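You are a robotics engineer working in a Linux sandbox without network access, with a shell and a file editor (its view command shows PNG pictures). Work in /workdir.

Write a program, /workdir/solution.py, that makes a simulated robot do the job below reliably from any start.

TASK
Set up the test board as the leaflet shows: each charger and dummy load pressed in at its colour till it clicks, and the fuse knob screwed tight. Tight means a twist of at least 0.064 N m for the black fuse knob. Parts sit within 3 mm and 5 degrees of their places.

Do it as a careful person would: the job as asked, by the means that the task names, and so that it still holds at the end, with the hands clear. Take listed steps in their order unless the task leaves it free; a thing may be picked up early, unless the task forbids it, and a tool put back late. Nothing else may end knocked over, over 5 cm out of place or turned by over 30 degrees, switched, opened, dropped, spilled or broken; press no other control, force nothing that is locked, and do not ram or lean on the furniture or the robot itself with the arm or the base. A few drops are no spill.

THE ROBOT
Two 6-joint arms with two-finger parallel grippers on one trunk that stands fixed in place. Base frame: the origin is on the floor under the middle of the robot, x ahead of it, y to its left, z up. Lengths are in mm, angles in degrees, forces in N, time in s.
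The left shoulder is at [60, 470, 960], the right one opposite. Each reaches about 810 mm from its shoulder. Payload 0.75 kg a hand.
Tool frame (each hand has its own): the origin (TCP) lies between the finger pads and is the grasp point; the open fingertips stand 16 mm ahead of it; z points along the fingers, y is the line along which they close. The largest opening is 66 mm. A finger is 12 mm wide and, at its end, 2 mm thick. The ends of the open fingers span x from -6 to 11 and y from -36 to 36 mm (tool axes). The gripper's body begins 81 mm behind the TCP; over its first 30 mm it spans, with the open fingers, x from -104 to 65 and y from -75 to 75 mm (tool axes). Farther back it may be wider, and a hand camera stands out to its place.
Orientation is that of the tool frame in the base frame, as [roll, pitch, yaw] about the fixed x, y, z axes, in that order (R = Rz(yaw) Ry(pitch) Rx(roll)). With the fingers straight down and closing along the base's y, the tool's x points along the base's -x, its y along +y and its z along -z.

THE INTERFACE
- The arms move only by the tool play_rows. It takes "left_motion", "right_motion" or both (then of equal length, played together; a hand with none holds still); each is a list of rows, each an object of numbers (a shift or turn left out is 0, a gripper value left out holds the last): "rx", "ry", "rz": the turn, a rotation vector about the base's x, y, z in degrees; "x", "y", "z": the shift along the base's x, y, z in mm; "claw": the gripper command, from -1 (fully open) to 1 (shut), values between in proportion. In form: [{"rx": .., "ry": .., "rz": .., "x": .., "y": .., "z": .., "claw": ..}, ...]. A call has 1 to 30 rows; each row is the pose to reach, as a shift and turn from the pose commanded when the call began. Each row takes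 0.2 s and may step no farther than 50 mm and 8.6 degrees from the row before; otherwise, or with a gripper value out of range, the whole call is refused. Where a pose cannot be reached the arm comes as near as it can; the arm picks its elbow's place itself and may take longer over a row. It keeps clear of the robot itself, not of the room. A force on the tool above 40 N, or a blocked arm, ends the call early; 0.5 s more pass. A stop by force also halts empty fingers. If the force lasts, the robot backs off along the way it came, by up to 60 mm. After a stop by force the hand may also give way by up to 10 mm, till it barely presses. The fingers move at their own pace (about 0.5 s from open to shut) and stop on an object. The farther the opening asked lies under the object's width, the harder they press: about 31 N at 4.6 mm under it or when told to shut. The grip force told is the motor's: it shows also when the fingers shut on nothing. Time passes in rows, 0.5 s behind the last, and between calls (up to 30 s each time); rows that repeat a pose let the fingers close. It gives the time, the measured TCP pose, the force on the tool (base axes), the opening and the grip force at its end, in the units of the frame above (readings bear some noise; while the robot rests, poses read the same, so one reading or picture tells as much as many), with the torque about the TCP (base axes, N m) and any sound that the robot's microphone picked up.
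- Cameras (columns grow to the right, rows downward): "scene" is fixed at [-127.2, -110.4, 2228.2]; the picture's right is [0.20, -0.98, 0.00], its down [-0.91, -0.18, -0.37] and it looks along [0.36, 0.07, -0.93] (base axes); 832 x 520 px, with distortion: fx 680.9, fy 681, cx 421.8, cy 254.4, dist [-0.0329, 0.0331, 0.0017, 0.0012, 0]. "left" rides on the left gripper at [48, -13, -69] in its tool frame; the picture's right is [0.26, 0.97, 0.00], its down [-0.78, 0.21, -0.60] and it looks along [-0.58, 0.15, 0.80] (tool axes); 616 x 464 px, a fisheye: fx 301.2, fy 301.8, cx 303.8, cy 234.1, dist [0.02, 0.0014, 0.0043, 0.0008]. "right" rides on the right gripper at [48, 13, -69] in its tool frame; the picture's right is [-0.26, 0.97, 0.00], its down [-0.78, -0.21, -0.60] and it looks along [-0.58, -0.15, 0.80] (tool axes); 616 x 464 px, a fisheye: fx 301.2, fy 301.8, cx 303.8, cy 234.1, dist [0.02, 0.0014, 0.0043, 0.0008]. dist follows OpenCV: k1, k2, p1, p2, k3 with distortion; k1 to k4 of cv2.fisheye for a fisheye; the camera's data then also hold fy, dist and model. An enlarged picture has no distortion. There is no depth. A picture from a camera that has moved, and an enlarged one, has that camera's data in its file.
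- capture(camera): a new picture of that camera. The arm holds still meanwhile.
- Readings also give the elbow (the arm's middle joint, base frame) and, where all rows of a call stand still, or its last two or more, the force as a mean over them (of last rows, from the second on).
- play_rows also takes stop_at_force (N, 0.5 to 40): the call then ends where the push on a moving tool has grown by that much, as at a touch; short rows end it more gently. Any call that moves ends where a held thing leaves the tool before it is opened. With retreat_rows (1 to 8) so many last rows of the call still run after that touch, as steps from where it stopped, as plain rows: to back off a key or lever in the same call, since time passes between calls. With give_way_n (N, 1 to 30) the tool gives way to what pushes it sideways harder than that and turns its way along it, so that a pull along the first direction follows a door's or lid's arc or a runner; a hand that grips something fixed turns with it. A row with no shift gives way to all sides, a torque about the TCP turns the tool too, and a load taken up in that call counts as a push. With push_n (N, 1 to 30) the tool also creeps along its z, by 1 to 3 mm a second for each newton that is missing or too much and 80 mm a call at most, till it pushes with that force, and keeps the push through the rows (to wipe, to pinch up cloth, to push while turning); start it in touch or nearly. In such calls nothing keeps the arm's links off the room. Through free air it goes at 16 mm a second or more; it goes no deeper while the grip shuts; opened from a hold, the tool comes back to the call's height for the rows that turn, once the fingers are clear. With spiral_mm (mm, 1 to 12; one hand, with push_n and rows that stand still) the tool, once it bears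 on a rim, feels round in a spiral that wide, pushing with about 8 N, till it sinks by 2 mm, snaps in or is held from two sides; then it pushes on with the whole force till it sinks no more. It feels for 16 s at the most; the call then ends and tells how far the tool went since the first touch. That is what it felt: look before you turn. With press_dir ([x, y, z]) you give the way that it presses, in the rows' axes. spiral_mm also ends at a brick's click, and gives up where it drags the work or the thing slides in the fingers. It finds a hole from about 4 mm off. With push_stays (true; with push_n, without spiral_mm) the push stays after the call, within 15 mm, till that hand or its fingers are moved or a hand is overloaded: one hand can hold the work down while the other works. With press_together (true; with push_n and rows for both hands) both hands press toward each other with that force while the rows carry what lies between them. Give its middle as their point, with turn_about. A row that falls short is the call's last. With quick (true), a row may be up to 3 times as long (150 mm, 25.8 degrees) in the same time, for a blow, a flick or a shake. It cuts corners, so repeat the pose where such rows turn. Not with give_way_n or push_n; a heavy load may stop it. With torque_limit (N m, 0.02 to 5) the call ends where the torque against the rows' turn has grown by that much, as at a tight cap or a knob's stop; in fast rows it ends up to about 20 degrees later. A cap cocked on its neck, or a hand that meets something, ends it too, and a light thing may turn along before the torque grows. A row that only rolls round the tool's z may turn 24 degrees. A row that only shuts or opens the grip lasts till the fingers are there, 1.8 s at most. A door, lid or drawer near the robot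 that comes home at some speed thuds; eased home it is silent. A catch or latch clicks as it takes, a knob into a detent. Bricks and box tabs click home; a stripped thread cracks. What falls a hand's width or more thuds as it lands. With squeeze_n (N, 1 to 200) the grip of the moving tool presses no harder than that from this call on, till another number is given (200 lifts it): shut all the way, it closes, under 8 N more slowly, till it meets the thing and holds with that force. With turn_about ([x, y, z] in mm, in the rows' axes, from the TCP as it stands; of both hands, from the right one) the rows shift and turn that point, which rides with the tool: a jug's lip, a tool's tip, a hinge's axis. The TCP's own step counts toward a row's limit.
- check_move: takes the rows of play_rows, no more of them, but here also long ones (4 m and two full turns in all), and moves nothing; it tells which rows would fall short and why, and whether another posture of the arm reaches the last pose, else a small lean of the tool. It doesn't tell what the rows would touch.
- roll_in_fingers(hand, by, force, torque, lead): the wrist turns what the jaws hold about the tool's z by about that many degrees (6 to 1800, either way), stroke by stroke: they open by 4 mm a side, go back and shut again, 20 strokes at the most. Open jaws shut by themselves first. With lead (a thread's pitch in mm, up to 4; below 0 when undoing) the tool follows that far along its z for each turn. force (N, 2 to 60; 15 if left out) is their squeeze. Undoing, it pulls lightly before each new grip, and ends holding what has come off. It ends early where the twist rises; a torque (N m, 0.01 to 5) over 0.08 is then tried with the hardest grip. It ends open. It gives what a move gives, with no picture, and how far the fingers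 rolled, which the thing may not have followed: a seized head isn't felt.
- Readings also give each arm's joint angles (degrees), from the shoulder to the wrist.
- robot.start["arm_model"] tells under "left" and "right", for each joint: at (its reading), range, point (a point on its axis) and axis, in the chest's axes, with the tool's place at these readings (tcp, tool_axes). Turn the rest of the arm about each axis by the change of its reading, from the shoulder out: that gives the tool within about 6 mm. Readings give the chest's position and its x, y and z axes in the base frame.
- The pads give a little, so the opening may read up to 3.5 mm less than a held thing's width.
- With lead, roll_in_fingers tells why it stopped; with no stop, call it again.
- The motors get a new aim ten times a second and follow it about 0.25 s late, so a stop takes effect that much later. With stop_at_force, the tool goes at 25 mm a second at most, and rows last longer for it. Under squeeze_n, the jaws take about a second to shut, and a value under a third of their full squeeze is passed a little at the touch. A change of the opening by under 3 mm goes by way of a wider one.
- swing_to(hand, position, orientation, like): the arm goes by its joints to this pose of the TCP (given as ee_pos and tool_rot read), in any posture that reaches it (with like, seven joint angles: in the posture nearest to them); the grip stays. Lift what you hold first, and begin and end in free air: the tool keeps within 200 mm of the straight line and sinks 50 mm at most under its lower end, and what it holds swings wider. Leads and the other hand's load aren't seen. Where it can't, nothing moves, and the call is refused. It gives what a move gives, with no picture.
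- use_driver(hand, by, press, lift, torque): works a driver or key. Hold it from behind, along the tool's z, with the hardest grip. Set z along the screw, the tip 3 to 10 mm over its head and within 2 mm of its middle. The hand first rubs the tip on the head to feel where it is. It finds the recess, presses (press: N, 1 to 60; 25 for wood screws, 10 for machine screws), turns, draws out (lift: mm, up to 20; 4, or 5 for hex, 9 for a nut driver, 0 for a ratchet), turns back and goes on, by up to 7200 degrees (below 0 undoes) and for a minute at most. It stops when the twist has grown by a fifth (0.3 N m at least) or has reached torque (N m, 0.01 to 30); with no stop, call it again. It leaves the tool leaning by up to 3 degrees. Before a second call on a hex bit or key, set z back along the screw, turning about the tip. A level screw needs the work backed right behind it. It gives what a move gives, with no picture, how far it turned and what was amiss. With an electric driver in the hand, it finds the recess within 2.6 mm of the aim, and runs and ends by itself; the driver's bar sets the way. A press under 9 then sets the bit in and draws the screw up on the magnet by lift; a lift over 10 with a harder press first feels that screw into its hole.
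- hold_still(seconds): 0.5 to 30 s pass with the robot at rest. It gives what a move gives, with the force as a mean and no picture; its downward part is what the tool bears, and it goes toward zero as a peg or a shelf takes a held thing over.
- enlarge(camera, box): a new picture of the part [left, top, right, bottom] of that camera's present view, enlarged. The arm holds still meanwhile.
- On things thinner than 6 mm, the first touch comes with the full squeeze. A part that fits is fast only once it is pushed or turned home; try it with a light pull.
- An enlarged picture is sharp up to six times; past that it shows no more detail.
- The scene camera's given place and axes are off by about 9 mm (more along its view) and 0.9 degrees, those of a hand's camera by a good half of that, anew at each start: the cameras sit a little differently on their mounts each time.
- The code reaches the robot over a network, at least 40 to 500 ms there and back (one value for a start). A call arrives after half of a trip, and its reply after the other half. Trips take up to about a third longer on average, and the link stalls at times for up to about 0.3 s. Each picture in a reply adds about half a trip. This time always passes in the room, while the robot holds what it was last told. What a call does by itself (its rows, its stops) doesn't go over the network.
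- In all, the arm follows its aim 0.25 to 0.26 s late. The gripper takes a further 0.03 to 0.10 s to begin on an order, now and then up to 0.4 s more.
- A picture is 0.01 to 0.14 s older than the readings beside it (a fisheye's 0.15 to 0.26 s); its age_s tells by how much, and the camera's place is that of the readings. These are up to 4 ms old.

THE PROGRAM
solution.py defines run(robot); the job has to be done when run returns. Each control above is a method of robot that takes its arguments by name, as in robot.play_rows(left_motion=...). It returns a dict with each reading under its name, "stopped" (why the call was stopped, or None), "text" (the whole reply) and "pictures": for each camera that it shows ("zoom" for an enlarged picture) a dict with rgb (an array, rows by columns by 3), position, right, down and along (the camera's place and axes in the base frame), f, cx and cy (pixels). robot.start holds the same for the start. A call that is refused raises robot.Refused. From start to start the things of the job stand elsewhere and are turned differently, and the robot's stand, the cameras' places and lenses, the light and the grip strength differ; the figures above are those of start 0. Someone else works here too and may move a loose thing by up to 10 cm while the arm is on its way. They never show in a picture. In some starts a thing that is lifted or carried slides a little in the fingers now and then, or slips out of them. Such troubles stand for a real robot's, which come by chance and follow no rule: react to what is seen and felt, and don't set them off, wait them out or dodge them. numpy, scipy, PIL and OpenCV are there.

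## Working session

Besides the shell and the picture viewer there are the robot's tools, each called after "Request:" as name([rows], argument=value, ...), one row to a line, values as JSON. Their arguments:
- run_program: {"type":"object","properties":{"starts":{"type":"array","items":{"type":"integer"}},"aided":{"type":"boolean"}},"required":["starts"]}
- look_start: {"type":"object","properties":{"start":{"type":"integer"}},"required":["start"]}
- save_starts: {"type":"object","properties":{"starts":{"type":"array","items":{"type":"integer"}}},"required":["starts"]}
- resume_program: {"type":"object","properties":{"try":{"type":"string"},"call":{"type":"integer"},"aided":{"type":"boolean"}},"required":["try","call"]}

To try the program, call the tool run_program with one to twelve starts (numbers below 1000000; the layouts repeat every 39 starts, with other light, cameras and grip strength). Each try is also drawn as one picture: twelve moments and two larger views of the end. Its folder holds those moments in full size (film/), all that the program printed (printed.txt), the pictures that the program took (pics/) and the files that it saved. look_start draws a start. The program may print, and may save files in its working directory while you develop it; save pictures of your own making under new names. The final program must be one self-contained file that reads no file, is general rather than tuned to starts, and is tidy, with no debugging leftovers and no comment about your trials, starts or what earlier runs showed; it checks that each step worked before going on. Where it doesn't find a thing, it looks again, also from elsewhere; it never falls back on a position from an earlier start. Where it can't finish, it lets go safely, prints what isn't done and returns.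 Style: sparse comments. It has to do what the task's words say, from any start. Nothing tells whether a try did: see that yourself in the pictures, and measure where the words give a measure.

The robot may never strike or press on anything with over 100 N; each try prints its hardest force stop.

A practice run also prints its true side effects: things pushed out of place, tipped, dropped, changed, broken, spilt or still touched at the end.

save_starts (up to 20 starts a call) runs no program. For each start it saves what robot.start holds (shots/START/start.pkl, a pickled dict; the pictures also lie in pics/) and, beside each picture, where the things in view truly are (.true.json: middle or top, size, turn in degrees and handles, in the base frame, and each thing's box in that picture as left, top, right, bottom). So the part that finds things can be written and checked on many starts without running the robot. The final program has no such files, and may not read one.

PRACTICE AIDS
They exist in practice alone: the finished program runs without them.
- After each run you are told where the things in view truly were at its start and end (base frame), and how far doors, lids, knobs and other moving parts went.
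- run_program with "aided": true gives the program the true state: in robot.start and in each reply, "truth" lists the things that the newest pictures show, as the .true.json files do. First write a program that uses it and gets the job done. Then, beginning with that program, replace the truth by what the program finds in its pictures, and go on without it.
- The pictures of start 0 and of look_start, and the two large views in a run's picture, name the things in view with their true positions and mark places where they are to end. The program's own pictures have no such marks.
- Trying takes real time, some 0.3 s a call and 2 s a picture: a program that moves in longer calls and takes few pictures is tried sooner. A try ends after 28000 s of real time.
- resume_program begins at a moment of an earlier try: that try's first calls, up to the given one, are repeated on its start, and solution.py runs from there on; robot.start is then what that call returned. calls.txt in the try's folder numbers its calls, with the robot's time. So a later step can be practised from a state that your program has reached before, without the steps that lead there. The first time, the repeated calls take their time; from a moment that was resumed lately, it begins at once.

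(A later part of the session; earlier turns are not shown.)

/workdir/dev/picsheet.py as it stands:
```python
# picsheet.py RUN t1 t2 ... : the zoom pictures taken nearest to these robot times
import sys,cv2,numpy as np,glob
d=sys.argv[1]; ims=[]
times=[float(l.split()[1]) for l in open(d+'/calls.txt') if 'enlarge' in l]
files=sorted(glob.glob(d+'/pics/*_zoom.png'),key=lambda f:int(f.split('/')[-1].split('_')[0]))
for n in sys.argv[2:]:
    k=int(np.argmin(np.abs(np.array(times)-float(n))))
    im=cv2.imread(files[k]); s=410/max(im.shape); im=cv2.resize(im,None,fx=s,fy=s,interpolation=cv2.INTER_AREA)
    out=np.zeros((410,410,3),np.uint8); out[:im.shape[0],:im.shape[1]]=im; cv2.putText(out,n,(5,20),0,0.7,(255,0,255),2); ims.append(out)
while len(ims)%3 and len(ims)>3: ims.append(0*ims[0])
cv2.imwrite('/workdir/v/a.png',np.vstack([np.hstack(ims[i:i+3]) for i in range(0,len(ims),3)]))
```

Request:
run_program(starts=[204,205,206,207,208,209,210,211,212,213,214,216])

```text
start 204: the program ran to its end; ended at 1193 s after 380 calls; force stops 0; side effects: none; picture: runs/040_start204/film.png
truly, at the start (base frame, mm): test board middle [469.0, 61.0, 772.0], turned 152.0 degrees; red charger middle [510.0, 316.0, 788.0], turned -90.0 degrees; red dummy load middle [392.0, -279.0, 792.0], turned -113.0 degrees; white charger middle [444.0, 384.0, 788.0], turned -90.0 degrees; white dummy load middle [540.0, -267.0, 792.0], turned -113.0 degrees; blue charger middle [593.0, 212.0, 762.0], turned 178.0 degrees; blue dummy load middle [418.0, -216.0, 792.0], turned -113.0 degrees; yellow charger middle [473.0, 482.0, 762.0], turned 111.0 degrees; yellow dummy load middle [453.0, -304.0, 792.0], turned -113.0 degrees; green charger middle [422.0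, 252.0, 762.0], turned -88.0 degrees; green dummy load middle [479.0, -242.0, 792.0], turned -113.0 degrees; black fuse knob middle [632.0, -192.0, 769.0], turned -179.0 degrees; charger block middle [510.0, 350.0, 763.0], turned -90.0 degrees; load block middle [466.0, -273.0, 763.0], turned -113.0 degrees; packing tape roll middle [589.0, 555.0, 774.0], turned -90.0 degrees
truly, at the end (base frame, mm): test board middle [469.0, 61.0, 772.0], turned 152.0 degrees; red charger middle [597.0, -18.0, 808.0], turned -28.0 degrees; red dummy load middle [598.0, -19.0, 855.0], turned 152.0 degrees; white charger middle [544.0, 10.0, 808.0], turned -28.0 degrees; white dummy load middle [545.0, 9.0, 855.0], turned -28.0 degrees; blue charger middle [491.0, 38.0, 807.0], turned -28.0 degrees; blue dummy load middle [491.0, 38.0, 855.0], turned -27.0 degrees; yellow charger middle [438.0, 66.0, 808.0], turned -28.0 degrees; yellow dummy load middle [439.0, 65.0, 855.0], turned 153.0 degrees; green charger middle [385.0, 94.0, 808.0], turned -28.0 degrees; green dummy load middle [385.0, 94.0, 855.0], turned 152.0 degrees; black fuse knob middle [329.0, 123.0, 795.0], turned -136.0 degrees; free end of the full spare tape roll middle [324.0, 739.0, 984.0], turned to 0.0 degrees (shut -10.0, open 178.0); full spare tape roll middle [310.0, 800.0, 984.0], turned -90.0 degrees; load block middle [466.0, -273.0, 763.0], turned -113.0 degrees; charger block middle [510.0, 350.0, 763.0], turned -90.0 degrees
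truly, parts that move: free end of the full spare tape roll turns from -10 (shut) to 178 (open) degrees: 0 at the start, 0 to 0 on the way, 0 at the end; twelve volt two amp adapter box lid turns from 0 (shut) to 170 (open) degrees: -0 at the start, -0 to -0 on the way, -0 at the end; flat adapter box lid turns from 0 (shut) to 170 (open) degrees: -0 at the start, -0 to -0 on the way, -0 at the end; long box lid turns from 0 (shut) to 170 (open) degrees: -0 at the start, -0 to -0 on the way, -0 at the end; small flat box lid turns from 0 (shut) to 170 (open) degrees: -0 at the start, -0 to -0 on the way, -0 at the end; gashed adapter box lid turns from 0 (shut) to 170 (open) degrees: -0 at the start, -0 to -0 on the way, -0 at the end
The board is set up.

start 205: the program ran to its end; ended at 1231 s after 425 calls; force stops 0; side effects: none; picture: runs/040_start205/film.png
truly, at the start (base frame, mm): test board middle [520.0, -13.0, 772.0], turned -84.0 degrees; red charger middle [560.0, 266.0, 788.0], turned -90.0 degrees; red dummy load middle [489.0, -343.0, 792.0], turned -90.0 degrees; white charger middle [423.0, 453.0, 762.0], turned 165.0 degrees; white dummy load middle [621.0, -275.0, 792.0], turned -90.0 degrees; blue charger middle [635.0, 175.0, 762.0], turned 131.0 degrees; blue dummy load middle [489.0, -275.0, 792.0], turned -90.0 degrees; yellow charger middle [560.0, 334.0, 788.0], turned -90.0 degrees; yellow dummy load middle [555.0, -343.0, 792.0], turned -90.0 degrees; green charger middle [494.0, 266.0, 788.0], turned -90.0 degrees; green dummy load middle [555.0, -275.0, 792.0], turned -90.0 degrees; black fuse knob middle [695.0, -356.0, 769.0], turned 133.0 degrees; charger block middle [560.0, 300.0, 763.0],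 turned -90.0 degrees; packing tape roll middle [620.0, 464.0, 774.0], turned -101.0 degrees; free end of the full spare tape roll middle [374.0, 690.0, 984.0], turned to 0.0 degrees (shut -10.0, open 178.0); load block middle [555.0, -309.0, 763.0], turned -90.0 degrees
truly, at the end (base frame, mm): test board middle [422.0, 8.0, 772.0], turned -55.0 degrees; red charger middle [345.0, 137.0, 808.0], turned -55.0 degrees; red dummy load middle [345.0, 137.0, 855.0], turned -55.0 degrees; white charger middle [379.0, 88.0, 808.0], turned -55.0 degrees; white dummy load middle [379.0, 88.0, 855.0], turned -55.0 degrees; blue charger middle [413.0, 38.0, 808.0], turned -55.0 degrees; blue dummy load middle [413.0, 38.0, 855.0], turned -56.0 degrees; yellow charger middle [447.0, -11.0, 808.0], turned 125.0 degrees; yellow dummy load middle [447.0, -11.0, 855.0], turned -55.0 degrees; green charger middle [481.0, -60.0, 808.0], turned 125.0 degrees; green dummy load middle [481.0, -60.0, 855.0], turned -56.0 degrees; black fuse knob middle [517.0, -112.0, 795.0], turned 117.0 degrees; free end of the full spare tape roll middle [374.0, 690.0, 984.0], turned to 0.0 degrees (shut -10.0, open 178.0); twelve volt two amp adapter box lid middle [150.0, 764.0, 1008.0], turned to -0.0 degrees (shut 0.0, open 170.0); twelve volt two amp adapter box middle [150.0, 760.0, 984.0], turned -87.0 degrees; full spare tape roll middle [360.0, 750.0, 984.0], turned -90.0 degrees
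truly, parts that move: free end of the full spare tape roll turns from -10 (shut) to 178 (open) degrees: 0 at the start, 0 to 0 on the way, 0 at the end; twelve volt two amp adapter box lid turns from 0 (shut) to 170 (open) degrees: -0 at the start, -0 to -0 on the way, -0 at the end; gashed adapter box lid turns from 0 (shut) to 170 (open) degrees: -0 at the start, -0 to -0 on the way, -0 at the end; flat adapter box lid turns from 0 (shut) to 170 (open) degrees: -0 at the start, -0 to -0 on the way, -0 at the end; long box lid turns from 0 (shut) to 170 (open) degrees: -0 at the start, -0 to -0 on the way, -0 at the end; small flat box lid turns from 0 (shut) to 170 (open) degrees: -0 at the start, -0 to -0 on the way, -0 at the end; free end of the packing tape roll turns from -10 (shut) to 178 (open) degrees: 0 at the start, 0 to 0 on the way, 0 at the end
Trying again: the yellow load did not find its hole
The board is set up.

start 206: the simulator could not run this start; take another

start 207: the program ran to its end; ended at 1295 s after 418 calls; force stops 0; side effects: none; picture: runs/040_start207/film.png
truly, at the start (base frame, mm): test board middle [460.0, 79.0, 772.0], turned -174.0 degrees; red charger middle [510.0, 316.0, 788.0], turned -90.0 degrees; red dummy load middle [409.0, -299.0, 792.0], turned -95.0 degrees; white charger middle [444.0, 384.0, 788.0], turned -90.0 degrees; white dummy load middle [546.0, -242.0, 792.0], turned -95.0 degrees; blue charger middle [601.0, 223.0, 762.0], turned -75.0 degrees; blue dummy load middle [415.0, -231.0, 792.0], turned -95.0 degrees; yellow charger middle [510.0, 384.0, 788.0], turned -90.0 degrees; yellow dummy load middle [475.0, -304.0, 792.0], turned -95.0 degrees; green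 charger middle [355.0, 234.0, 762.0], turned 130.0 degrees; green dummy load middle [481.0, -236.0, 792.0], turned -95.0 degrees; black fuse knob middle [635.0, -170.0, 769.0], turned 93.0 degrees; charger block middle [510.0, 350.0, 763.0], turned -90.0 degrees; load block middle [478.0, -270.0, 763.0], turned -95.0 degrees
truly, at the end (base frame, mm): test board middle [412.0, -16.0, 772.0], turned -153.0 degrees; red charger middle [551.0, 43.0, 808.0], turned -153.0 degrees; red dummy load middle [551.0, 43.0, 855.0], turned -152.0 degrees; white charger middle [497.0, 16.0, 808.0], turned 27.0 degrees; white dummy load middle [498.0, 16.0, 855.0], turned -153.0 degrees; blue charger middle [444.0, -12.0, 808.0], turned 27.0 degrees; blue dummy load middle [444.0, -12.0, 855.0], turned 28.0 degrees; yellow charger middle [390.0, -39.0, 808.0], turned -153.0 degrees; yellow dummy load middle [391.0, -39.0, 855.0], turned -153.0 degrees; green charger middle [337.0, -66.0, 808.0], turned -153.0 degrees; green dummy load middle [337.0, -66.0, 855.0], turned -153.0 degrees; black fuse knob middle [281.0, -95.0, 795.0], turned 97.0 degrees; free end of the full spare tape roll middle [324.0, 739.0, 984.0], turned to 0.0 degrees (shut -10.0, open 178.0); full spare tape roll middle [310.0, 800.0, 984.0], turned -90.0 degrees; charger block middle [510.0, 350.0, 763.0], turned -90.0 degrees
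truly, parts that move: free end of the full spare tape roll turns from -10 (shut) to 178 (open) degrees: 0 at the start, 0 to 0 on the way, 0 at the end; twelve volt two amp adapter box lid turns from 0 (shut) to 170 (open) degrees: -0 at the start, -0 to -0 on the way, -0 at the end; flat adapter box lid turns from 0 (shut) to 170 (open) degrees: -0 at the start, -0 to -0 on the way, -0 at the end; gashed adapter box lid turns from 0 (shut) to 170 (open) degrees: -0 at the start, -0 to -0 on the way, -0 at the end; small flat box lid turns from 0 (shut) to 170 (open) degrees: -0 at the start, -0 to -0 on the way, -0 at the end; long box lid turns from 0 (shut) to 170 (open) degrees: -0 at the start, -0 to -0 on the way, -0 at the end
Trying again: the red charger is no longer where it was
Trying again: the blue charger did not find its hole
Trying again: the blue charger did not find its hole
Trying again: the blue charger did not find its hole
Trying again: the blue charger did not find its hole
The board is set up.

start 208: the program ran to its end; ended at 1235 s after 379 calls; force stops 0; side effects: none; picture: runs/040_start208/film.png
truly, at the start (base frame, mm): test board middle [473.0, -2.0, 772.0], turned -70.0 degrees; red charger middle [510.0, 266.0, 788.0], turned -90.0 degrees; red dummy load middle [445.0, -391.0, 792.0], turned -79.0 degrees; white charger middle [433.0, 394.0, 762.0], turned 89.0 degrees; white dummy load middle [562.0, -299.0, 792.0], turned -79.0 degrees; blue charger middle [639.0, 307.0, 762.0], turned -1.0 degrees; blue dummy load middle [432.0, -324.0, 792.0], turned -79.0 degrees; yellow charger middle [474.0, 471.0, 762.0], turned -12.0 degrees; yellow dummy load middle [510.0, -378.0, 792.0], turned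 -79.0 degrees; green charger middle [444.0, 266.0, 788.0], turned -90.0 degrees; green dummy load middle [497.0, -312.0, 792.0], turned -79.0 degrees; black fuse knob middle [650.0, -318.0, 768.0], turned 93.0 degrees; charger block middle [510.0, 300.0, 763.0], turned -90.0 degrees; load block middle [503.0, -345.0, 763.0], turned -79.0 degrees; packing tape roll middle [622.0, 496.0, 774.0], turned -92.0 degrees; free end of the full spare tape roll middle [324.0, 690.0, 984.0], turned to 0.0 degrees (shut -10.0, open 178.0)
truly, at the end (base frame, mm): test board middle [368.0, 31.0, 772.0], turned -45.0 degrees; red charger middle [268.0, 144.0, 808.0], turned -45.0 degrees; red dummy load middle [268.0, 144.0, 855.0], turned 137.0 degrees; white charger middle [311.0, 102.0, 808.0], turned -45.0 degrees; white dummy load middle [311.0, 102.0, 855.0], turned -44.0 degrees; blue charger middle [353.0, 60.0, 808.0], turned -45.0 degrees; blue dummy load middle [353.0, 60.0, 855.0], turned -44.0 degrees; yellow charger middle [396.0, 17.0, 808.0], turned -45.0 degrees; yellow dummy load middle [396.0, 17.0, 855.0], turned -45.0 degrees; green charger middle [438.0, -25.0, 808.0], turned 135.0 degrees; green dummy load middle [438.0, -24.0, 855.0], turned -45.0 degrees; black fuse knob middle [483.0, -69.0, 795.0], turned 171.0 degrees; free end of the full spare tape roll middle [324.0, 690.0, 984.0], turned to 0.0 degrees (shut -10.0, open 178.0); full spare tape roll middle [310.0, 750.0, 984.0], turned -90.0 degrees; twelve volt two amp adapter box lid middle [100.0, 764.0, 1008.0], turned to -0.0 degrees (shut 0.0, open 170.0); twelve volt two amp adapter box middle [100.0, 760.0, 984.0], turned -87.0 degrees
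truly, parts that move: free end of the full spare tape roll turns from -10 (shut) to 178 (open) degrees: 0 at the start, 0 to 0 on the way, 0 at the end; twelve volt two amp adapter box lid turns from 0 (shut) to 170 (open) degrees: -0 at the start, -0 to -0 on the way, -0 at the end; flat adapter box lid turns from 0 (shut) to 170 (open) degrees: -0 at the start, -0 to -0 on the way, -0 at the end; gashed adapter box lid turns from 0 (shut) to 170 (open) degrees: -0 at the start, -0 to -0 on the way, -0 at the end; small flat box lid turns from 0 (shut) to 170 (open) degrees: -0 at the start, -0 to -0 on the way, -0 at the end; long box lid turns from 0 (shut) to 170 (open) degrees: -0 at the start, -0 to -0 on the way, -0 at the end
The board is set up.

start 209: the simulator could not run this start; take another

start 210: the simulator could not run this start; take another

start 211: the simulator could not run this start; take another

start 212: the program ran to its end; ended at 1341 s after 438 calls; force stops 0; side effects: none; picture: runs/040_start212/film.png
truly, at the start (base frame, mm): test board middle [504.0, -15.0, 772.0], turned -144.0 degrees; red charger middle [560.0, 266.0, 788.0], turned -90.0 degrees; red dummy load middle [453.0, -369.0, 792.0], turned -76.0 degrees; white charger middle [463.0, 462.0, 762.0], turned 51.0 degrees; white dummy load middle [565.0, -271.0, 792.0], turned -76.0 degrees; blue charger middle [574.0, 201.0, 762.0], turned -92.0 degrees; blue dummy load middle [437.0, -303.0, 792.0], turned -76.0 degrees; yellow charger middle [572.0, 425.0, 762.0], turned -124.0 degrees; yellow dummy load middle [517.0, -353.0, 792.0], turned -76.0 degrees; green charger middle [494.0, 266.0, 788.0], turned -90.0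 degrees; green dummy load middle [501.0, -287.0, 792.0], turned -76.0 degrees; black fuse knob middle [681.0, -203.0, 769.0], turned -100.0 degrees; charger block middle [560.0, 300.0, 763.0], turned -90.0 degrees; load block middle [509.0, -320.0, 763.0], turned -76.0 degrees; packing tape roll middle [690.0, 463.0, 774.0], turned -90.0 degrees; free end of the full spare tape roll middle [374.0, 690.0, 984.0], turned to 0.0 degrees (shut -10.0, open 178.0)
truly, at the end (base frame, mm): test board middle [427.0, -118.0, 772.0], turned -139.0 degrees; red charger middle [547.0, -28.0, 808.0], turned -139.0 degrees; red dummy load middle [547.0, -28.0, 855.0], turned -139.0 degrees; white charger middle [501.0, -67.0, 808.0], turned -139.0 degrees; white dummy load middle [502.0, -67.0, 855.0], turned -139.0 degrees; blue charger middle [456.0, -106.0, 808.0], turned 41.0 degrees; blue dummy load middle [456.0, -106.0, 855.0], turned -139.0 degrees; yellow charger middle [410.0, -146.0, 808.0], turned 41.0 degrees; yellow dummy load middle [410.0, -146.0, 855.0], turned -139.0 degrees; green charger middle [365.0, -185.0, 808.0], turned -139.0 degrees; green dummy load middle [365.0, -185.0, 855.0], turned -139.0 degrees; black fuse knob middle [317.0, -226.0, 795.0], turned -27.0 degrees; free end of the full spare tape roll middle [374.0, 690.0, 984.0], turned to 0.0 degrees (shut -10.0, open 178.0); twelve volt two amp adapter box lid middle [150.0, 764.0, 1008.0], turned to -0.0 degrees (shut 0.0, open 170.0); twelve volt two amp adapter box middle [150.0, 760.0, 984.0], turned -87.0 degrees; full spare tape roll middle [360.0, 750.0, 984.0], turned -90.0 degrees
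truly, parts that move: free end of the full spare tape roll turns from -10 (shut) to 178 (open) degrees: 0 at the start, 0 to 0 on the way, 0 at the end; twelve volt two amp adapter box lid turns from 0 (shut) to 170 (open) degrees: -0 at the start, -0 to -0 on the way, -0 at the end; flat adapter box lid turns from 0 (shut) to 170 (open) degrees: -0 at the start, -0 to -0 on the way, -0 at the end; long box lid turns from 0 (shut) to 170 (open) degrees: -0 at the start, -0 to -0 on the way, -0 at the end; gashed adapter box lid turns from 0 (shut) to 170 (open) degrees: -0 at the start, -0 to -0 on the way, -0 at the end; small flat box lid turns from 0 (shut) to 170 (open) degrees: -0 at the start, -0 to -0 on the way, -0 at the end
Trying again: the yellow charger did not find its hole
Trying again: the white charger did not find its hole
Trying again: the black knob is no longer where it was
The board is set up.

start 213: the program ran to its end; ended at 1428 s after 475 calls; force stops 0; side effects: none; picture: runs/040_start213/film.png
truly, at the start (base frame, mm): test board middle [518.0, -14.0, 772.0], turned 32.0 degrees; red charger middle [548.0, 243.0, 788.0], turned -96.0 degrees; red dummy load middle [442.0, -323.0, 792.0], turned -86.0 degrees; white charger middle [501.0, 443.0, 762.0], turned -123.0 degrees; white dummy load middle [569.0, -247.0, 792.0], turned -86.0 degrees; blue charger middle [712.0, 241.0, 762.0], turned 120.0 degrees; blue dummy load middle [437.0, -256.0, 792.0], turned -86.0 degrees; yellow charger middle [555.0, 311.0, 788.0], turned -96.0 degrees; yellow dummy load middle [508.0, -319.0, 792.0], turned -86.0 degrees; green charger middle [482.0, 250.0, 788.0], turned -96.0 degrees; green dummy load middle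 [503.0, -251.0, 792.0], turned -86.0 degrees; black fuse knob middle [682.0, -250.0, 768.0], turned -44.0 degrees; charger block middle [552.0, 277.0, 763.0], turned -96.0 degrees; load block middle [506.0, -285.0, 763.0], turned -86.0 degrees; free end of the full spare tape roll middle [374.0, 690.0, 984.0], turned to 0.0 degrees (shut -10.0, open 178.0); packing tape roll middle [691.0, 512.0, 774.0], turned -86.0 degrees
truly, at the end (base frame, mm): test board middle [390.0, -38.0, 772.0], turned 45.0 degrees; red charger middle [277.0, -137.0, 808.0], turned -135.0 degrees; red dummy load middle [277.0, -137.0, 855.0], turned 45.0 degrees; white charger middle [320.0, -94.0, 808.0], turned 45.0 degrees; white dummy load middle [320.0, -94.0, 855.0], turned 46.0 degrees; blue charger middle [362.0, -52.0, 808.0], turned 45.0 degrees; blue dummy load middle [362.0, -52.0, 855.0], turned -135.0 degrees; yellow charger middle [404.0, -10.0, 808.0], turned 45.0 degrees; yellow dummy load middle [403.0, -11.0, 855.0], turned 45.0 degrees; green charger middle [447.0, 33.0, 808.0], turned 45.0 degrees; green dummy load middle [447.0, 33.0, 855.0], turned 45.0 degrees; black fuse knob middle [491.0, 78.0, 795.0], turned 143.0 degrees; free end of the full spare tape roll middle [374.0, 690.0, 984.0], turned to 0.0 degrees (shut -10.0, open 178.0)
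truly, parts that move: free end of the full spare tape roll turns from -10 (shut) to 178 (open) degrees: 0 at the start, 0 to 0 on the way, 0 at the end; free end of the packing tape roll turns from -10 (shut) to 178 (open) degrees: 0 at the start, 0 to 0 on the way, 0 at the end; gashed adapter box lid turns from 0 (shut) to 170 (open) degrees: -0 at the start, -0 to -0 on the way, -0 at the end; twelve volt two amp adapter box lid turns from 0 (shut) to 170 (open) degrees: -0 at the start, -0 to -0 on the way, -0 at the end; flat adapter box lid turns from 0 (shut) to 170 (open) degrees: -0 at the start, -0 to -0 on the way, -0 at the end; long box lid turns from 0 (shut) to 170 (open) degrees: -0 at the start, -0 to -0 on the way, -0 at the end; small flat box lid turns from 0 (shut) to 170 (open) degrees: -0 at the start, -0 to -0 on the way, -0 at the end
Trying again: the yellow load did not go home
The board is set up.

start 214: the program ran to its end; ended at 1305 s after 459 calls; force stops 0; side effects: none; picture: runs/040_start214/film.png
truly, at the start (base frame, mm): test board middle [448.0, 23.0, 772.0], turned 178.0 degrees; red charger middle [444.0, 239.0, 762.0], turned 17.0 degrees; red dummy load middle [360.0, -261.0, 792.0], turned -113.0 degrees; white charger middle [382.0, 403.0, 788.0], turned -90.0 degrees; white dummy load middle [508.0, -250.0, 792.0], turned -113.0 degrees; blue charger middle [622.0, 169.0, 762.0], turned 14.0 degrees; blue dummy load middle [386.0, -199.0, 792.0], turned -113.0 degrees; yellow charger middle [448.0, 403.0, 788.0], turned -90.0 degrees; yellow dummy load middle [421.0, -287.0, 792.0], turned -113.0 degrees; green charger middle [367.0, 182.0, 762.0], turned -15.0 degrees; green dummy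 load middle [447.0, -224.0, 792.0], turned -113.0 degrees; black fuse knob middle [602.0, -225.0, 769.0], turned 109.0 degrees; load block middle [434.0, -256.0, 763.0], turned -113.0 degrees; charger block middle [448.0, 369.0, 763.0], turned -90.0 degrees
truly, at the end (base frame, mm): test board middle [416.0, -25.0, 772.0], turned -169.0 degrees; red charger middle [565.0, -6.0, 808.0], turned 11.0 degrees; red dummy load middle [564.0, -7.0, 855.0], turned 12.0 degrees; white charger middle [506.0, -18.0, 808.0], turned 11.0 degrees; white dummy load middle [506.0, -18.0, 855.0], turned -169.0 degrees; blue charger middle [447.0, -29.0, 808.0], turned 11.0 degrees; blue dummy load middle [448.0, -29.0, 855.0], turned -169.0 degrees; yellow charger middle [389.0, -41.0, 808.0], turned -169.0 degrees; yellow dummy load middle [389.0, -41.0, 855.0], turned -169.0 degrees; green charger middle [330.0, -53.0, 808.0], turned 11.0 degrees; green dummy load middle [330.0, -53.0, 855.0], turned -169.0 degrees; black fuse knob middle [268.0, -65.0, 795.0], turned 108.0 degrees; free end of the full spare tape roll middle [274.0, 739.0, 984.0], turned to 0.0 degrees (shut -10.0, open 178.0); full spare tape roll middle [260.0, 800.0, 984.0], turned -90.0 degrees; twelve volt two amp adapter box lid middle [50.0, 814.0, 1008.0], turned to -0.0 degrees (shut 0.0, open 170.0); twelve volt two amp adapter box middle [50.0, 810.0, 984.0], turned -87.0 degrees
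truly, parts that move: free end of the full spare tape roll turns from -10 (shut) to 178 (open) degrees: 0 at the start, 0 to 0 on the way, 0 at the end; twelve volt two amp adapter box lid turns from 0 (shut) to 170 (open) degrees: -0 at the start, -0 to -0 on the way, -0 at the end; gashed adapter box lid turns from 0 (shut) to 170 (open) degrees: -0 at the start, -0 to -0 on the way, -0 at the end; flat adapter box lid turns from 0 (shut) to 170 (open) degrees: -0 at the start, -0 to -0 on the way, -0 at the end; long box lid turns from 0 (shut) to 170 (open) degrees: -0 at the start, -0 to -0 on the way, -0 at the end; small flat box lid turns from 0 (shut) to 170 (open) degrees: -0 at the start, -0 to -0 on the way, -0 at the end
Trying again: the white charger did not find its hole
Trying again: the white charger did not find its hole
Trying again: the white charger did not find its hole
Trying again: the blue charger did not find its hole
Trying again: the blue charger did not find its hole
The board is set up.

start 216: the program ran to its end; ended at 1497 s after 524 calls; force stops 0; side effects: none; picture: runs/040_start216/film.png
truly, at the start (base frame, mm): test board middle [568.0, 97.0, 772.0], turned 164.0 degrees; red charger middle [560.0, 266.0, 788.0], turned -90.0 degrees; red dummy load middle [505.0, -378.0, 792.0], turned -70.0 degrees; white charger middle [387.0, 404.0, 762.0], turned 117.0 degrees; white dummy load middle [606.0, -269.0, 792.0], turned -70.0 degrees; blue charger middle [626.0, 266.0, 788.0], turned -90.0 degrees; blue dummy load middle [482.0, -314.0, 792.0], turned -70.0 degrees; yellow charger middle [498.0, 453.0, 762.0], turned 128.0 degrees; yellow dummy load middle [567.0, -355.0, 792.0], turned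 -70.0 degrees; green charger middle [494.0, 266.0, 788.0], turned -90.0 degrees; green dummy load middle [544.0, -291.0, 792.0], turned -70.0 degrees; black fuse knob middle [711.0, -283.0, 763.0], turned -93.0 degrees; load block middle [555.0, -323.0, 763.0], turned -70.0 degrees; charger block middle [560.0, 300.0, 763.0], turned -90.0 degrees; free end of the full spare tape roll middle [374.0, 689.0, 984.0], turned to 0.0 degrees (shut -10.0, open 178.0)
truly, at the end (base frame, mm): test board middle [428.0, -29.0, 772.0], turned -163.0 degrees; red charger middle [575.0, 5.0, 808.0], turned -163.0 degrees; red dummy load middle [575.0, 5.0, 855.0], turned 18.0 degrees; white charger middle [518.0, -12.0, 808.0], turned -163.0 degrees; white dummy load middle [518.0, -12.0, 855.0], turned -162.0 degrees; blue charger middle [460.0, -30.0, 808.0], turned -163.0 degrees; blue dummy load middle [460.0, -30.0, 855.0], turned 17.0 degrees; yellow charger middle [403.0, -47.0, 808.0], turned 17.0 degrees; yellow dummy load middle [403.0, -47.0, 855.0], turned 17.0 degrees; green charger middle [345.0, -65.0, 808.0], turned 17.0 degrees; green dummy load middle [346.0, -65.0, 855.0], turned 17.0 degrees; black fuse knob middle [285.0, -83.0, 795.0], turned 70.0 degrees; free end of the full spare tape roll middle [374.0, 689.0, 984.0], turned to 0.0 degrees (shut -10.0, open 178.0); full spare tape roll middle [360.0, 750.0, 984.0], turned -90.0 degrees
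truly, parts that move: free end of the full spare tape roll turns from -10 (shut) to 178 (open) degrees: 0 at the start, 0 to 0 on the way, 0 at the end; flat adapter box lid turns from 0 (shut) to 170 (open) degrees: -0 at the start, -0 to -0 on the way, -0 at the end; long box lid turns from 0 (shut) to 170 (open) degrees: -0 at the start, -0 to -0 on the way, -0 at the end; small flat box lid turns from 0 (shut) to 170 (open) degrees: -0 at the start, -0 to -0 on the way, -0 at the end; free end of the part-used amber tape roll turns from -10 (shut) to 178 (open) degrees: 0 at the start, 0 to 0 on the way, 0 at the end; gashed adapter box lid turns from 0 (shut) to 170 (open) degrees: -0 at the start, -0 to -0 on the way, -0 at the end; twelve volt two amp adapter box lid turns from 0 (shut) to 170 (open) degrees: -0 at the start, -0 to -0 on the way, -0 at the end
Trying again: the white charger did not go home
Trying again: the white charger did not go home
Trying again: the white charger did not go home
Trying again: the white load did not find its hole
The board is set up.
```

```bash
cd /workdir; ls runs | grep 040; grep -h "SHORT\|STOP" runs/040*/trace.txt | cut -c1-200; for s in 207 214 216 213; do echo == $s; grep -B7 -A1 "TROUBLE.*\(hole\|home\)" runs/040_start$s/trace.txt | grep -v "^--\|advance" | cut -c1-150; done
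```

```text
040_start204
040_start205
040_start206
040_start207
040_start208
040_start209
040_start210
040_start211
040_start212
040_start213
040_start214
040_start216
== 207
550 gripped blue charger left 0.39 35.20 (36 36) [-38.42 48.03 87.04 75.55 40.4 67.8 ]
550 plan 41 7.12 False
560 held blue charger 0.93 150 [2.81 0.85 2.62] [-0.1 2.1 -0.34]
560 seat 1.00 90 [-0.45 0.24 -0.1 ] [0.28 0.07 0.08]
569 hover 1.04 [-0.91 1.26 5.16] [-47.12 35.16 86.62 -36.39 21.05 48.5 ]
572 in [-0.71 -0.58 -1.89]
574 down 8 [-0.43 1.24 -2.66]
574 TROUBLE the blue charger did not find its hole
586 held blue charger 0.91 148 [ 0.57 -0.29 -0.77] [0.03 0.31 0.02]
586 seat 0.99 95 [-0.82 0.36 -0.05] [0.22 0.03 0.09]
599 hover 0.86 [-0.85 1.3 5.15] [-47.29 35.13 86.87 -36.4 20.28 48. ]
601 in [-0.17 0.28 -0.38]
604 down 8 [-0.72 2.58 -0.81]
604 TROUBLE the blue charger did not find its hole
616 held blue charger 0.87 141 [ 0.89 0.31 -0.74] [0.08 1.33 0. ]
616 seat 0.99 95 [-0.66 0.55 -0.27] [0.27 0.1 0.07]
626 hover 0.59 [1.08 1. 4.53] [-47.5 35.01 87.83 -39.53 18.75 50.39]
628 in [ 0.68 -0.44 -1.4 ]
631 down 8 [-0.26 1.25 -2.11]
631 TROUBLE the blue charger did not find its hole
689 gripped blue charger left 0.92 35.30 (36 36) [-55.97 45.56 93.44 19.98 88.75 18.63]
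689 plan 41 7.12 False
699 held blue charger 0.86 140 [ 1.73 0.79 -1.07] [ 0.13 0.82 -0.15]
699 seat 0.94 80 [-0.48 0.66 -0.21] [0.28 0.1 0.01]
722 hover 0.29 [0.02 2.23 4.26] [-47.64 36.6 83.88 -28.98 23.27 40.55]
724 in [-0.46 1.39 -1.41]
727 down 8 [-0.35 2.07 -1.67]
727 TROUBLE the blue charger did not find its hole
== 214
460 gripped white charger left 0.90 34.80 (36 36) [-8.5 35.21 94.94 -4.44 83.96 0.3 ]
460 plan 34 6.39 False
470 held white charger 0.81 110 [-3.25 1.15 -3.85] [-0.04 -5.77 -0.23]
470 seat 1.00 117 [-1.79 -0.51 -0.49] [-0.09 0.12 -0.18]
484 hover 0.68 [-0.64 1.28 4.46] [ -39.92 49.94 59.89 -36.64 43.85 -112.84]
487 in [ 0.54 -0.03 0.78]
489 down 8 [-0.82 1.7 0.55]
489 TROUBLE the white charger did not find its hole
500 held white charger 0.70 53 [-0.64 0.3 0.43] [-0.01 -0.21 0.12]
500 seat 1.00 125 [-2.15 -0.68 -0.54] [-0.06 0.14 -0.25]
511 hover 0.33 [-1.15 0.75 4.08] [ -40.04 49.6 60.52 -36.44 43.07 -113.12]
514 in [-1.88 -0.54 -0.18]
516 down 8 [-1.82 0.93 -0.09]
516 TROUBLE the white charger did not find its hole
527 held white charger 0.76 102 [ 0.54 -0.07 -0.09] [-0.14 0.37 -0.08]
527 seat 1.00 125 [-1.96 -0.81 -0.53] [-0.05 0.14 -0.23]
539 hover 0.91 [0.19 1.13 4.65] [ -40.33 49.68 59.99 -35.1 43.56 -114.43]
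541 in [0.41 1.47 0.44]
543 down 8 [-0.82 3.66 0.25]
543 TROUBLE the white charger did not find its hole
722 gripped blue charger left 0.76 35.30 (36 36) [-55.86 48.88 85.22 51.14 70.79 54.15]
722 plan 41 8.03 False
730 held blue charger 0.93 151 [ 1.11 -0.38 1.58] [-0.29 0.81 0.2 ]
730 seat 1.00 91 [-1.47 -0.97 -0.02] [ 0.13 0.02 -0.2 ]
747 hover 1.09 [-1.11 1.64 5.18] [-45.05 40.95 75.03 -41.37 34.96 69.14]
750 in [-0.7 0.37 -2.01]
752 down 8 [-0.89 1.96 -2.43]
752 TROUBLE the blue charger did not find its hole
762 held blue charger 0.88 142 [ 1.13 -0.5 -0.52] [ 0.13 0.83 -0.23]
762 seat 1.00 98 [-1.61 -0.9 -0.11] [ 0.17 0.02 -0.22]
776 hover 1.02 [0.64 0.59 5.01] [-44.96 40.56 76.24 -43.78 34.1 71.87]
778 in [0.08 0.77 0.79]
780 down 8 [-0.21 3.12 -1.39]
780 TROUBLE the blue charger did not find its hole
== 216
526 seat 1.00 100 [-0.65 1.41 -0.21] [ 0.1 -0.03 0.17]
548 hover 1.27 [-0.15 0.84 5.13] [-38.02 45.89 69.3 -53.17 33.94 73.06]
551 in [ 0.87 -0.93 -4.4 ]
553 down 8 [ 1.17 -0.67 -10.14]
555 down 19.00 [ 1.06 -0.91 -19.59]
564 pressed 25 False
564 home False [ 0.83 -0.3 -19.98]
564 TROUBLE the white charger did not go home
576 seat 0.99 93 [-0.77 1.44 -0.14] [ 0.09 -0. 0.15]
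592 hover 1.25 [-0.76 1.24 4.92] [-38.11 46.27 68.31 -51.23 34.42 70.45]
594 in [-0.55 -0.52 -3.66]
596 down 8 [-0.17 0.26 -7.98]
599 down 19.00 [ -0.84 0.89 -17.01]
608 pressed 25 False
608 home False [ -0.76 0.43 -19.81]
608 TROUBLE the white charger did not go home
619 seat 0.99 83 [-0.57 1.43 -0.23] [0.1 0.06 0.09]
634 hover 0.34 [-0.54 0.37 4.55] [-38.66 45.62 69.49 -49.81 32.45 68.1 ]
636 in [-0.34 -0.21 -1.11]
639 down 8 [-0.17 -0.34 -8.56]
641 down 19.00 [ -0.21 0.42 -18.1 ]
651 pressed 25 False
651 home False [ -0.67 0.79 -19.3 ]
651 TROUBLE the white charger did not go home
1099 gripped white load right 0.87 13.00 (14 14) [ 12.48 59.4 43.93 23.35 79.05 -101.89]
1099 plan 24 9.20 False
1108 held white load 0.83 101 [ 0.16 0.19 -0.73] [-0.07 0.1 -0.1 ]
1108 seat 0.88 107 [-0.33 1.31 0.74] [-0.42 0.37 0.2 ]
1132 hover 1.03 [-0.56 -0.71 2.82] [ 49.91 52.61 43.13 -15.3 62.83 36.95]
1135 in [-1.27 -1.83 -0.46]
1137 down 6.50 [-2.61 -2.87 -0.57]
1137 TROUBLE the white load did not find its hole
== 213
839 held yellow load 0.97 154 [ 0.33 -1.08 1.35] [-0.05 2.25 0.07]
839 seat 0.88 114 [2.07 0.28 0.34] [-0.03 -0.1 -0.98]
848 hover 0.63 [0.76 0.64 4.69] [ 50.95 49.87 58.66 41.87 31.92 -59.85]
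850 in [-0.64 -0.67 -1.18]
852 down 6.50 [ 0.02 0.96 -1.5 ]
861 pressed 21 False
861 home False [ 0.77 0.18 -2.2 ]
861 TROUBLE the yellow load did not go home
```

```bash
cd /workdir; awk '$1>495 && $1<770' runs/040_start216/trace.txt | cut -c1-170; python3 dev/picsheet.py runs/040_start216 526 576 619 663
```

```text
499 refined white charger True (1.58 0.20)
516 gripped white charger left 0.50 34.70 (36 36) [ 0.77 43.73 91.93 -19.39 84.5 -17.04]
516 plan 48 8.04 False
526 held white charger 0.75 124 [-0.1 -1.12 -0.14] [ 0.14 -0.11 0.1 ]
526 seat 1.00 100 [-0.65 1.41 -0.21] [ 0.1 -0.03 0.17]
548 hover 1.27 [-0.15 0.84 5.13] [-38.02 45.89 69.3 -53.17 33.94 73.06]
551 in [ 0.87 -0.93 -4.4 ]
553 down 8 [ 1.17 -0.67 -10.14]
555 down 19.00 [ 1.06 -0.91 -19.59]
564 pressed 25 False
564 home False [ 0.83 -0.3 -19.98]
564 TROUBLE the white charger did not go home
574 --- advance wall 1951 cpu 164
576 held white charger 0.72 118 [-0.36 -0.05 -0.29] [ 0.05 -0.17 0.06]
576 seat 0.99 93 [-0.77 1.44 -0.14] [ 0.09 -0. 0.15]
592 hover 1.25 [-0.76 1.24 4.92] [-38.11 46.27 68.31 -51.23 34.42 70.45]
594 in [-0.55 -0.52 -3.66]
596 down 8 [-0.17 0.26 -7.98]
599 down 19.00 [ -0.84 0.89 -17.01]
608 pressed 25 False
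608 home False [ -0.76 0.43 -19.81]
608 TROUBLE the white charger did not go home
617 --- advance wall 2055 cpu 166
619 held white charger 0.72 141 [-0.24 0.02 -0.11] [ 1.26 -0.68 1.29]
619 seat 0.99 83 [-0.57 1.43 -0.23] [0.1 0.06 0.09]
634 hover 0.34 [-0.54 0.37 4.55] [-38.66 45.62 69.49 -49.81 32.45 68.1 ]
636 in [-0.34 -0.21 -1.11]
639 down 8 [-0.17 -0.34 -8.56]
641 down 19.00 [ -0.21 0.42 -18.1 ]
651 pressed 25 False
651 home False [ -0.67 0.79 -19.3 ]
651 TROUBLE the white charger did not go home
660 --- advance wall 2158 cpu 168
665 held white charger 0.66 107 [-1.78 0.73 -0.45] [-1.37 -0.33 -0.97]
680 --- advance wall 2194 cpu 170
695 refined white charger True (1.60 0.40)
706 gripped white charger left 0.43 35.30 (36 36) [ -0.26 32.19 118.38 -48.31 59.59 -30.28]
706 plan 48 8.04 False
719 held white charger 0.93 153 [ 0.25 -1.47 -0.81] [ 0.22 0.23 -0.6 ]
719 seat 1.00 99 [-0.79 1.44 -0.11] [ 0.16 -0.07 0.2 ]
726 hover 0.85 [-0.62 0.05 3.59] [-37.88 46.14 69.33 -53.9 33.82 73.62]
728 in [-0.08 -0.54 -3.15]
730 down 8 [-0.02 0.19 -5.54]
734 down 19.00 [ -0.23 0.77 -12.58]
737 SOUND ['heard: snap']
737 pressed 13 True
737 home True [ 0.22 0.29 -19.13]
744 --- advance wall 2299 cpu 174
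744 cost now 13.00
754 refined yellow charger True (0.96 0.57)
768 gripped yellow charger left 0.59 34.50 (36 36) [ -0.82 35.21 95.45 -1.61 50.4 141.92]
768 plan 90 22.34 True
```

View /workdir/v/a.png

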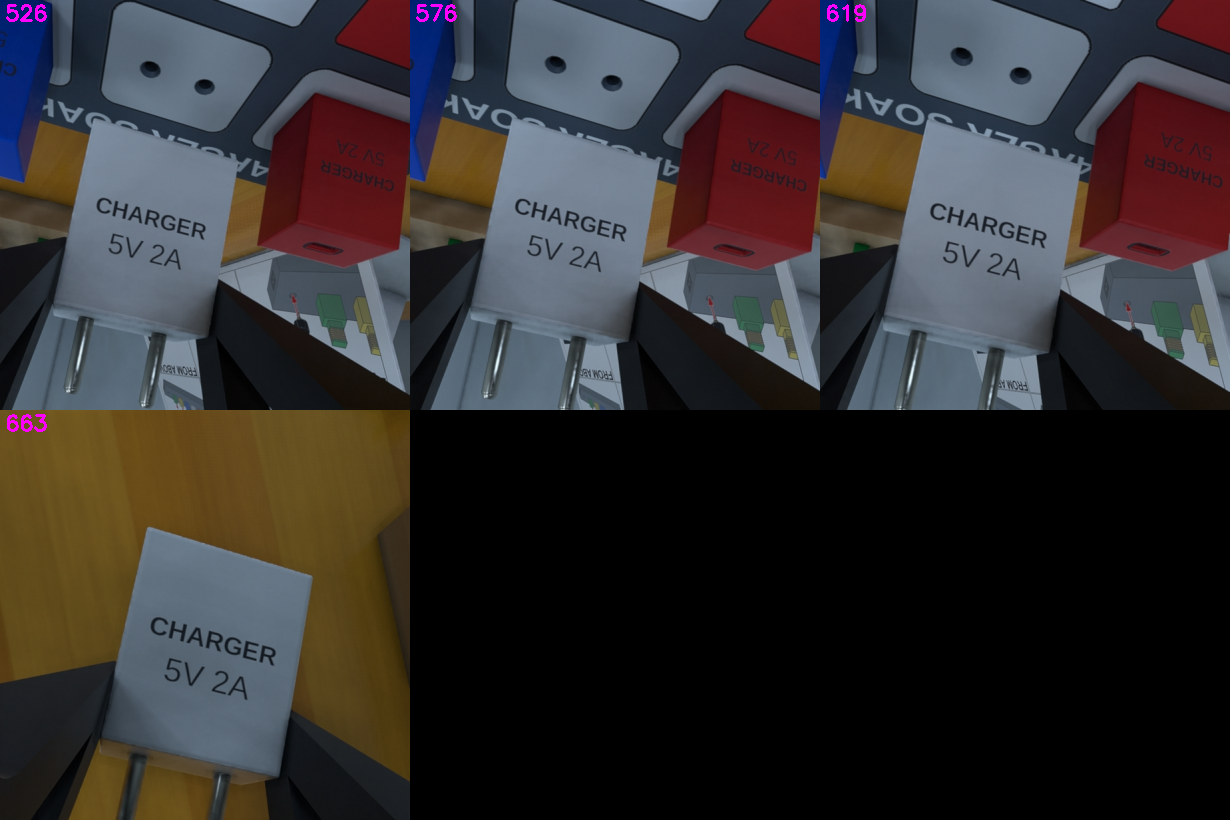

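```bash
cd /workdir/dev; wc -l src/*.py; ls /workdir/runs | tail -30
```

```text
    91 src/a_geom.py
   201 src/b_view.py
   307 src/c_arm.py
   129 src/d_board.py
   204 src/e_parts.py
   229 src/f_bench.py
   149 src/g_plan.py
   129 src/h_tow.py
   179 src/i_survey.py
   480 src/j_job.py
  2098 total
031_start82
032_start112
033_start121
034_start121
035_start143
036_start164
036_start185
036_start194
037_start195
037_start196
037_start197
037_start198
037_start200
037_start201
038_start198
039_start196
039_start197
039_start198
040_start204
040_start205
040_start206
040_start207
040_start208
040_start209
040_start210
040_start211
040_start212
040_start213
040_start214
040_start216
```

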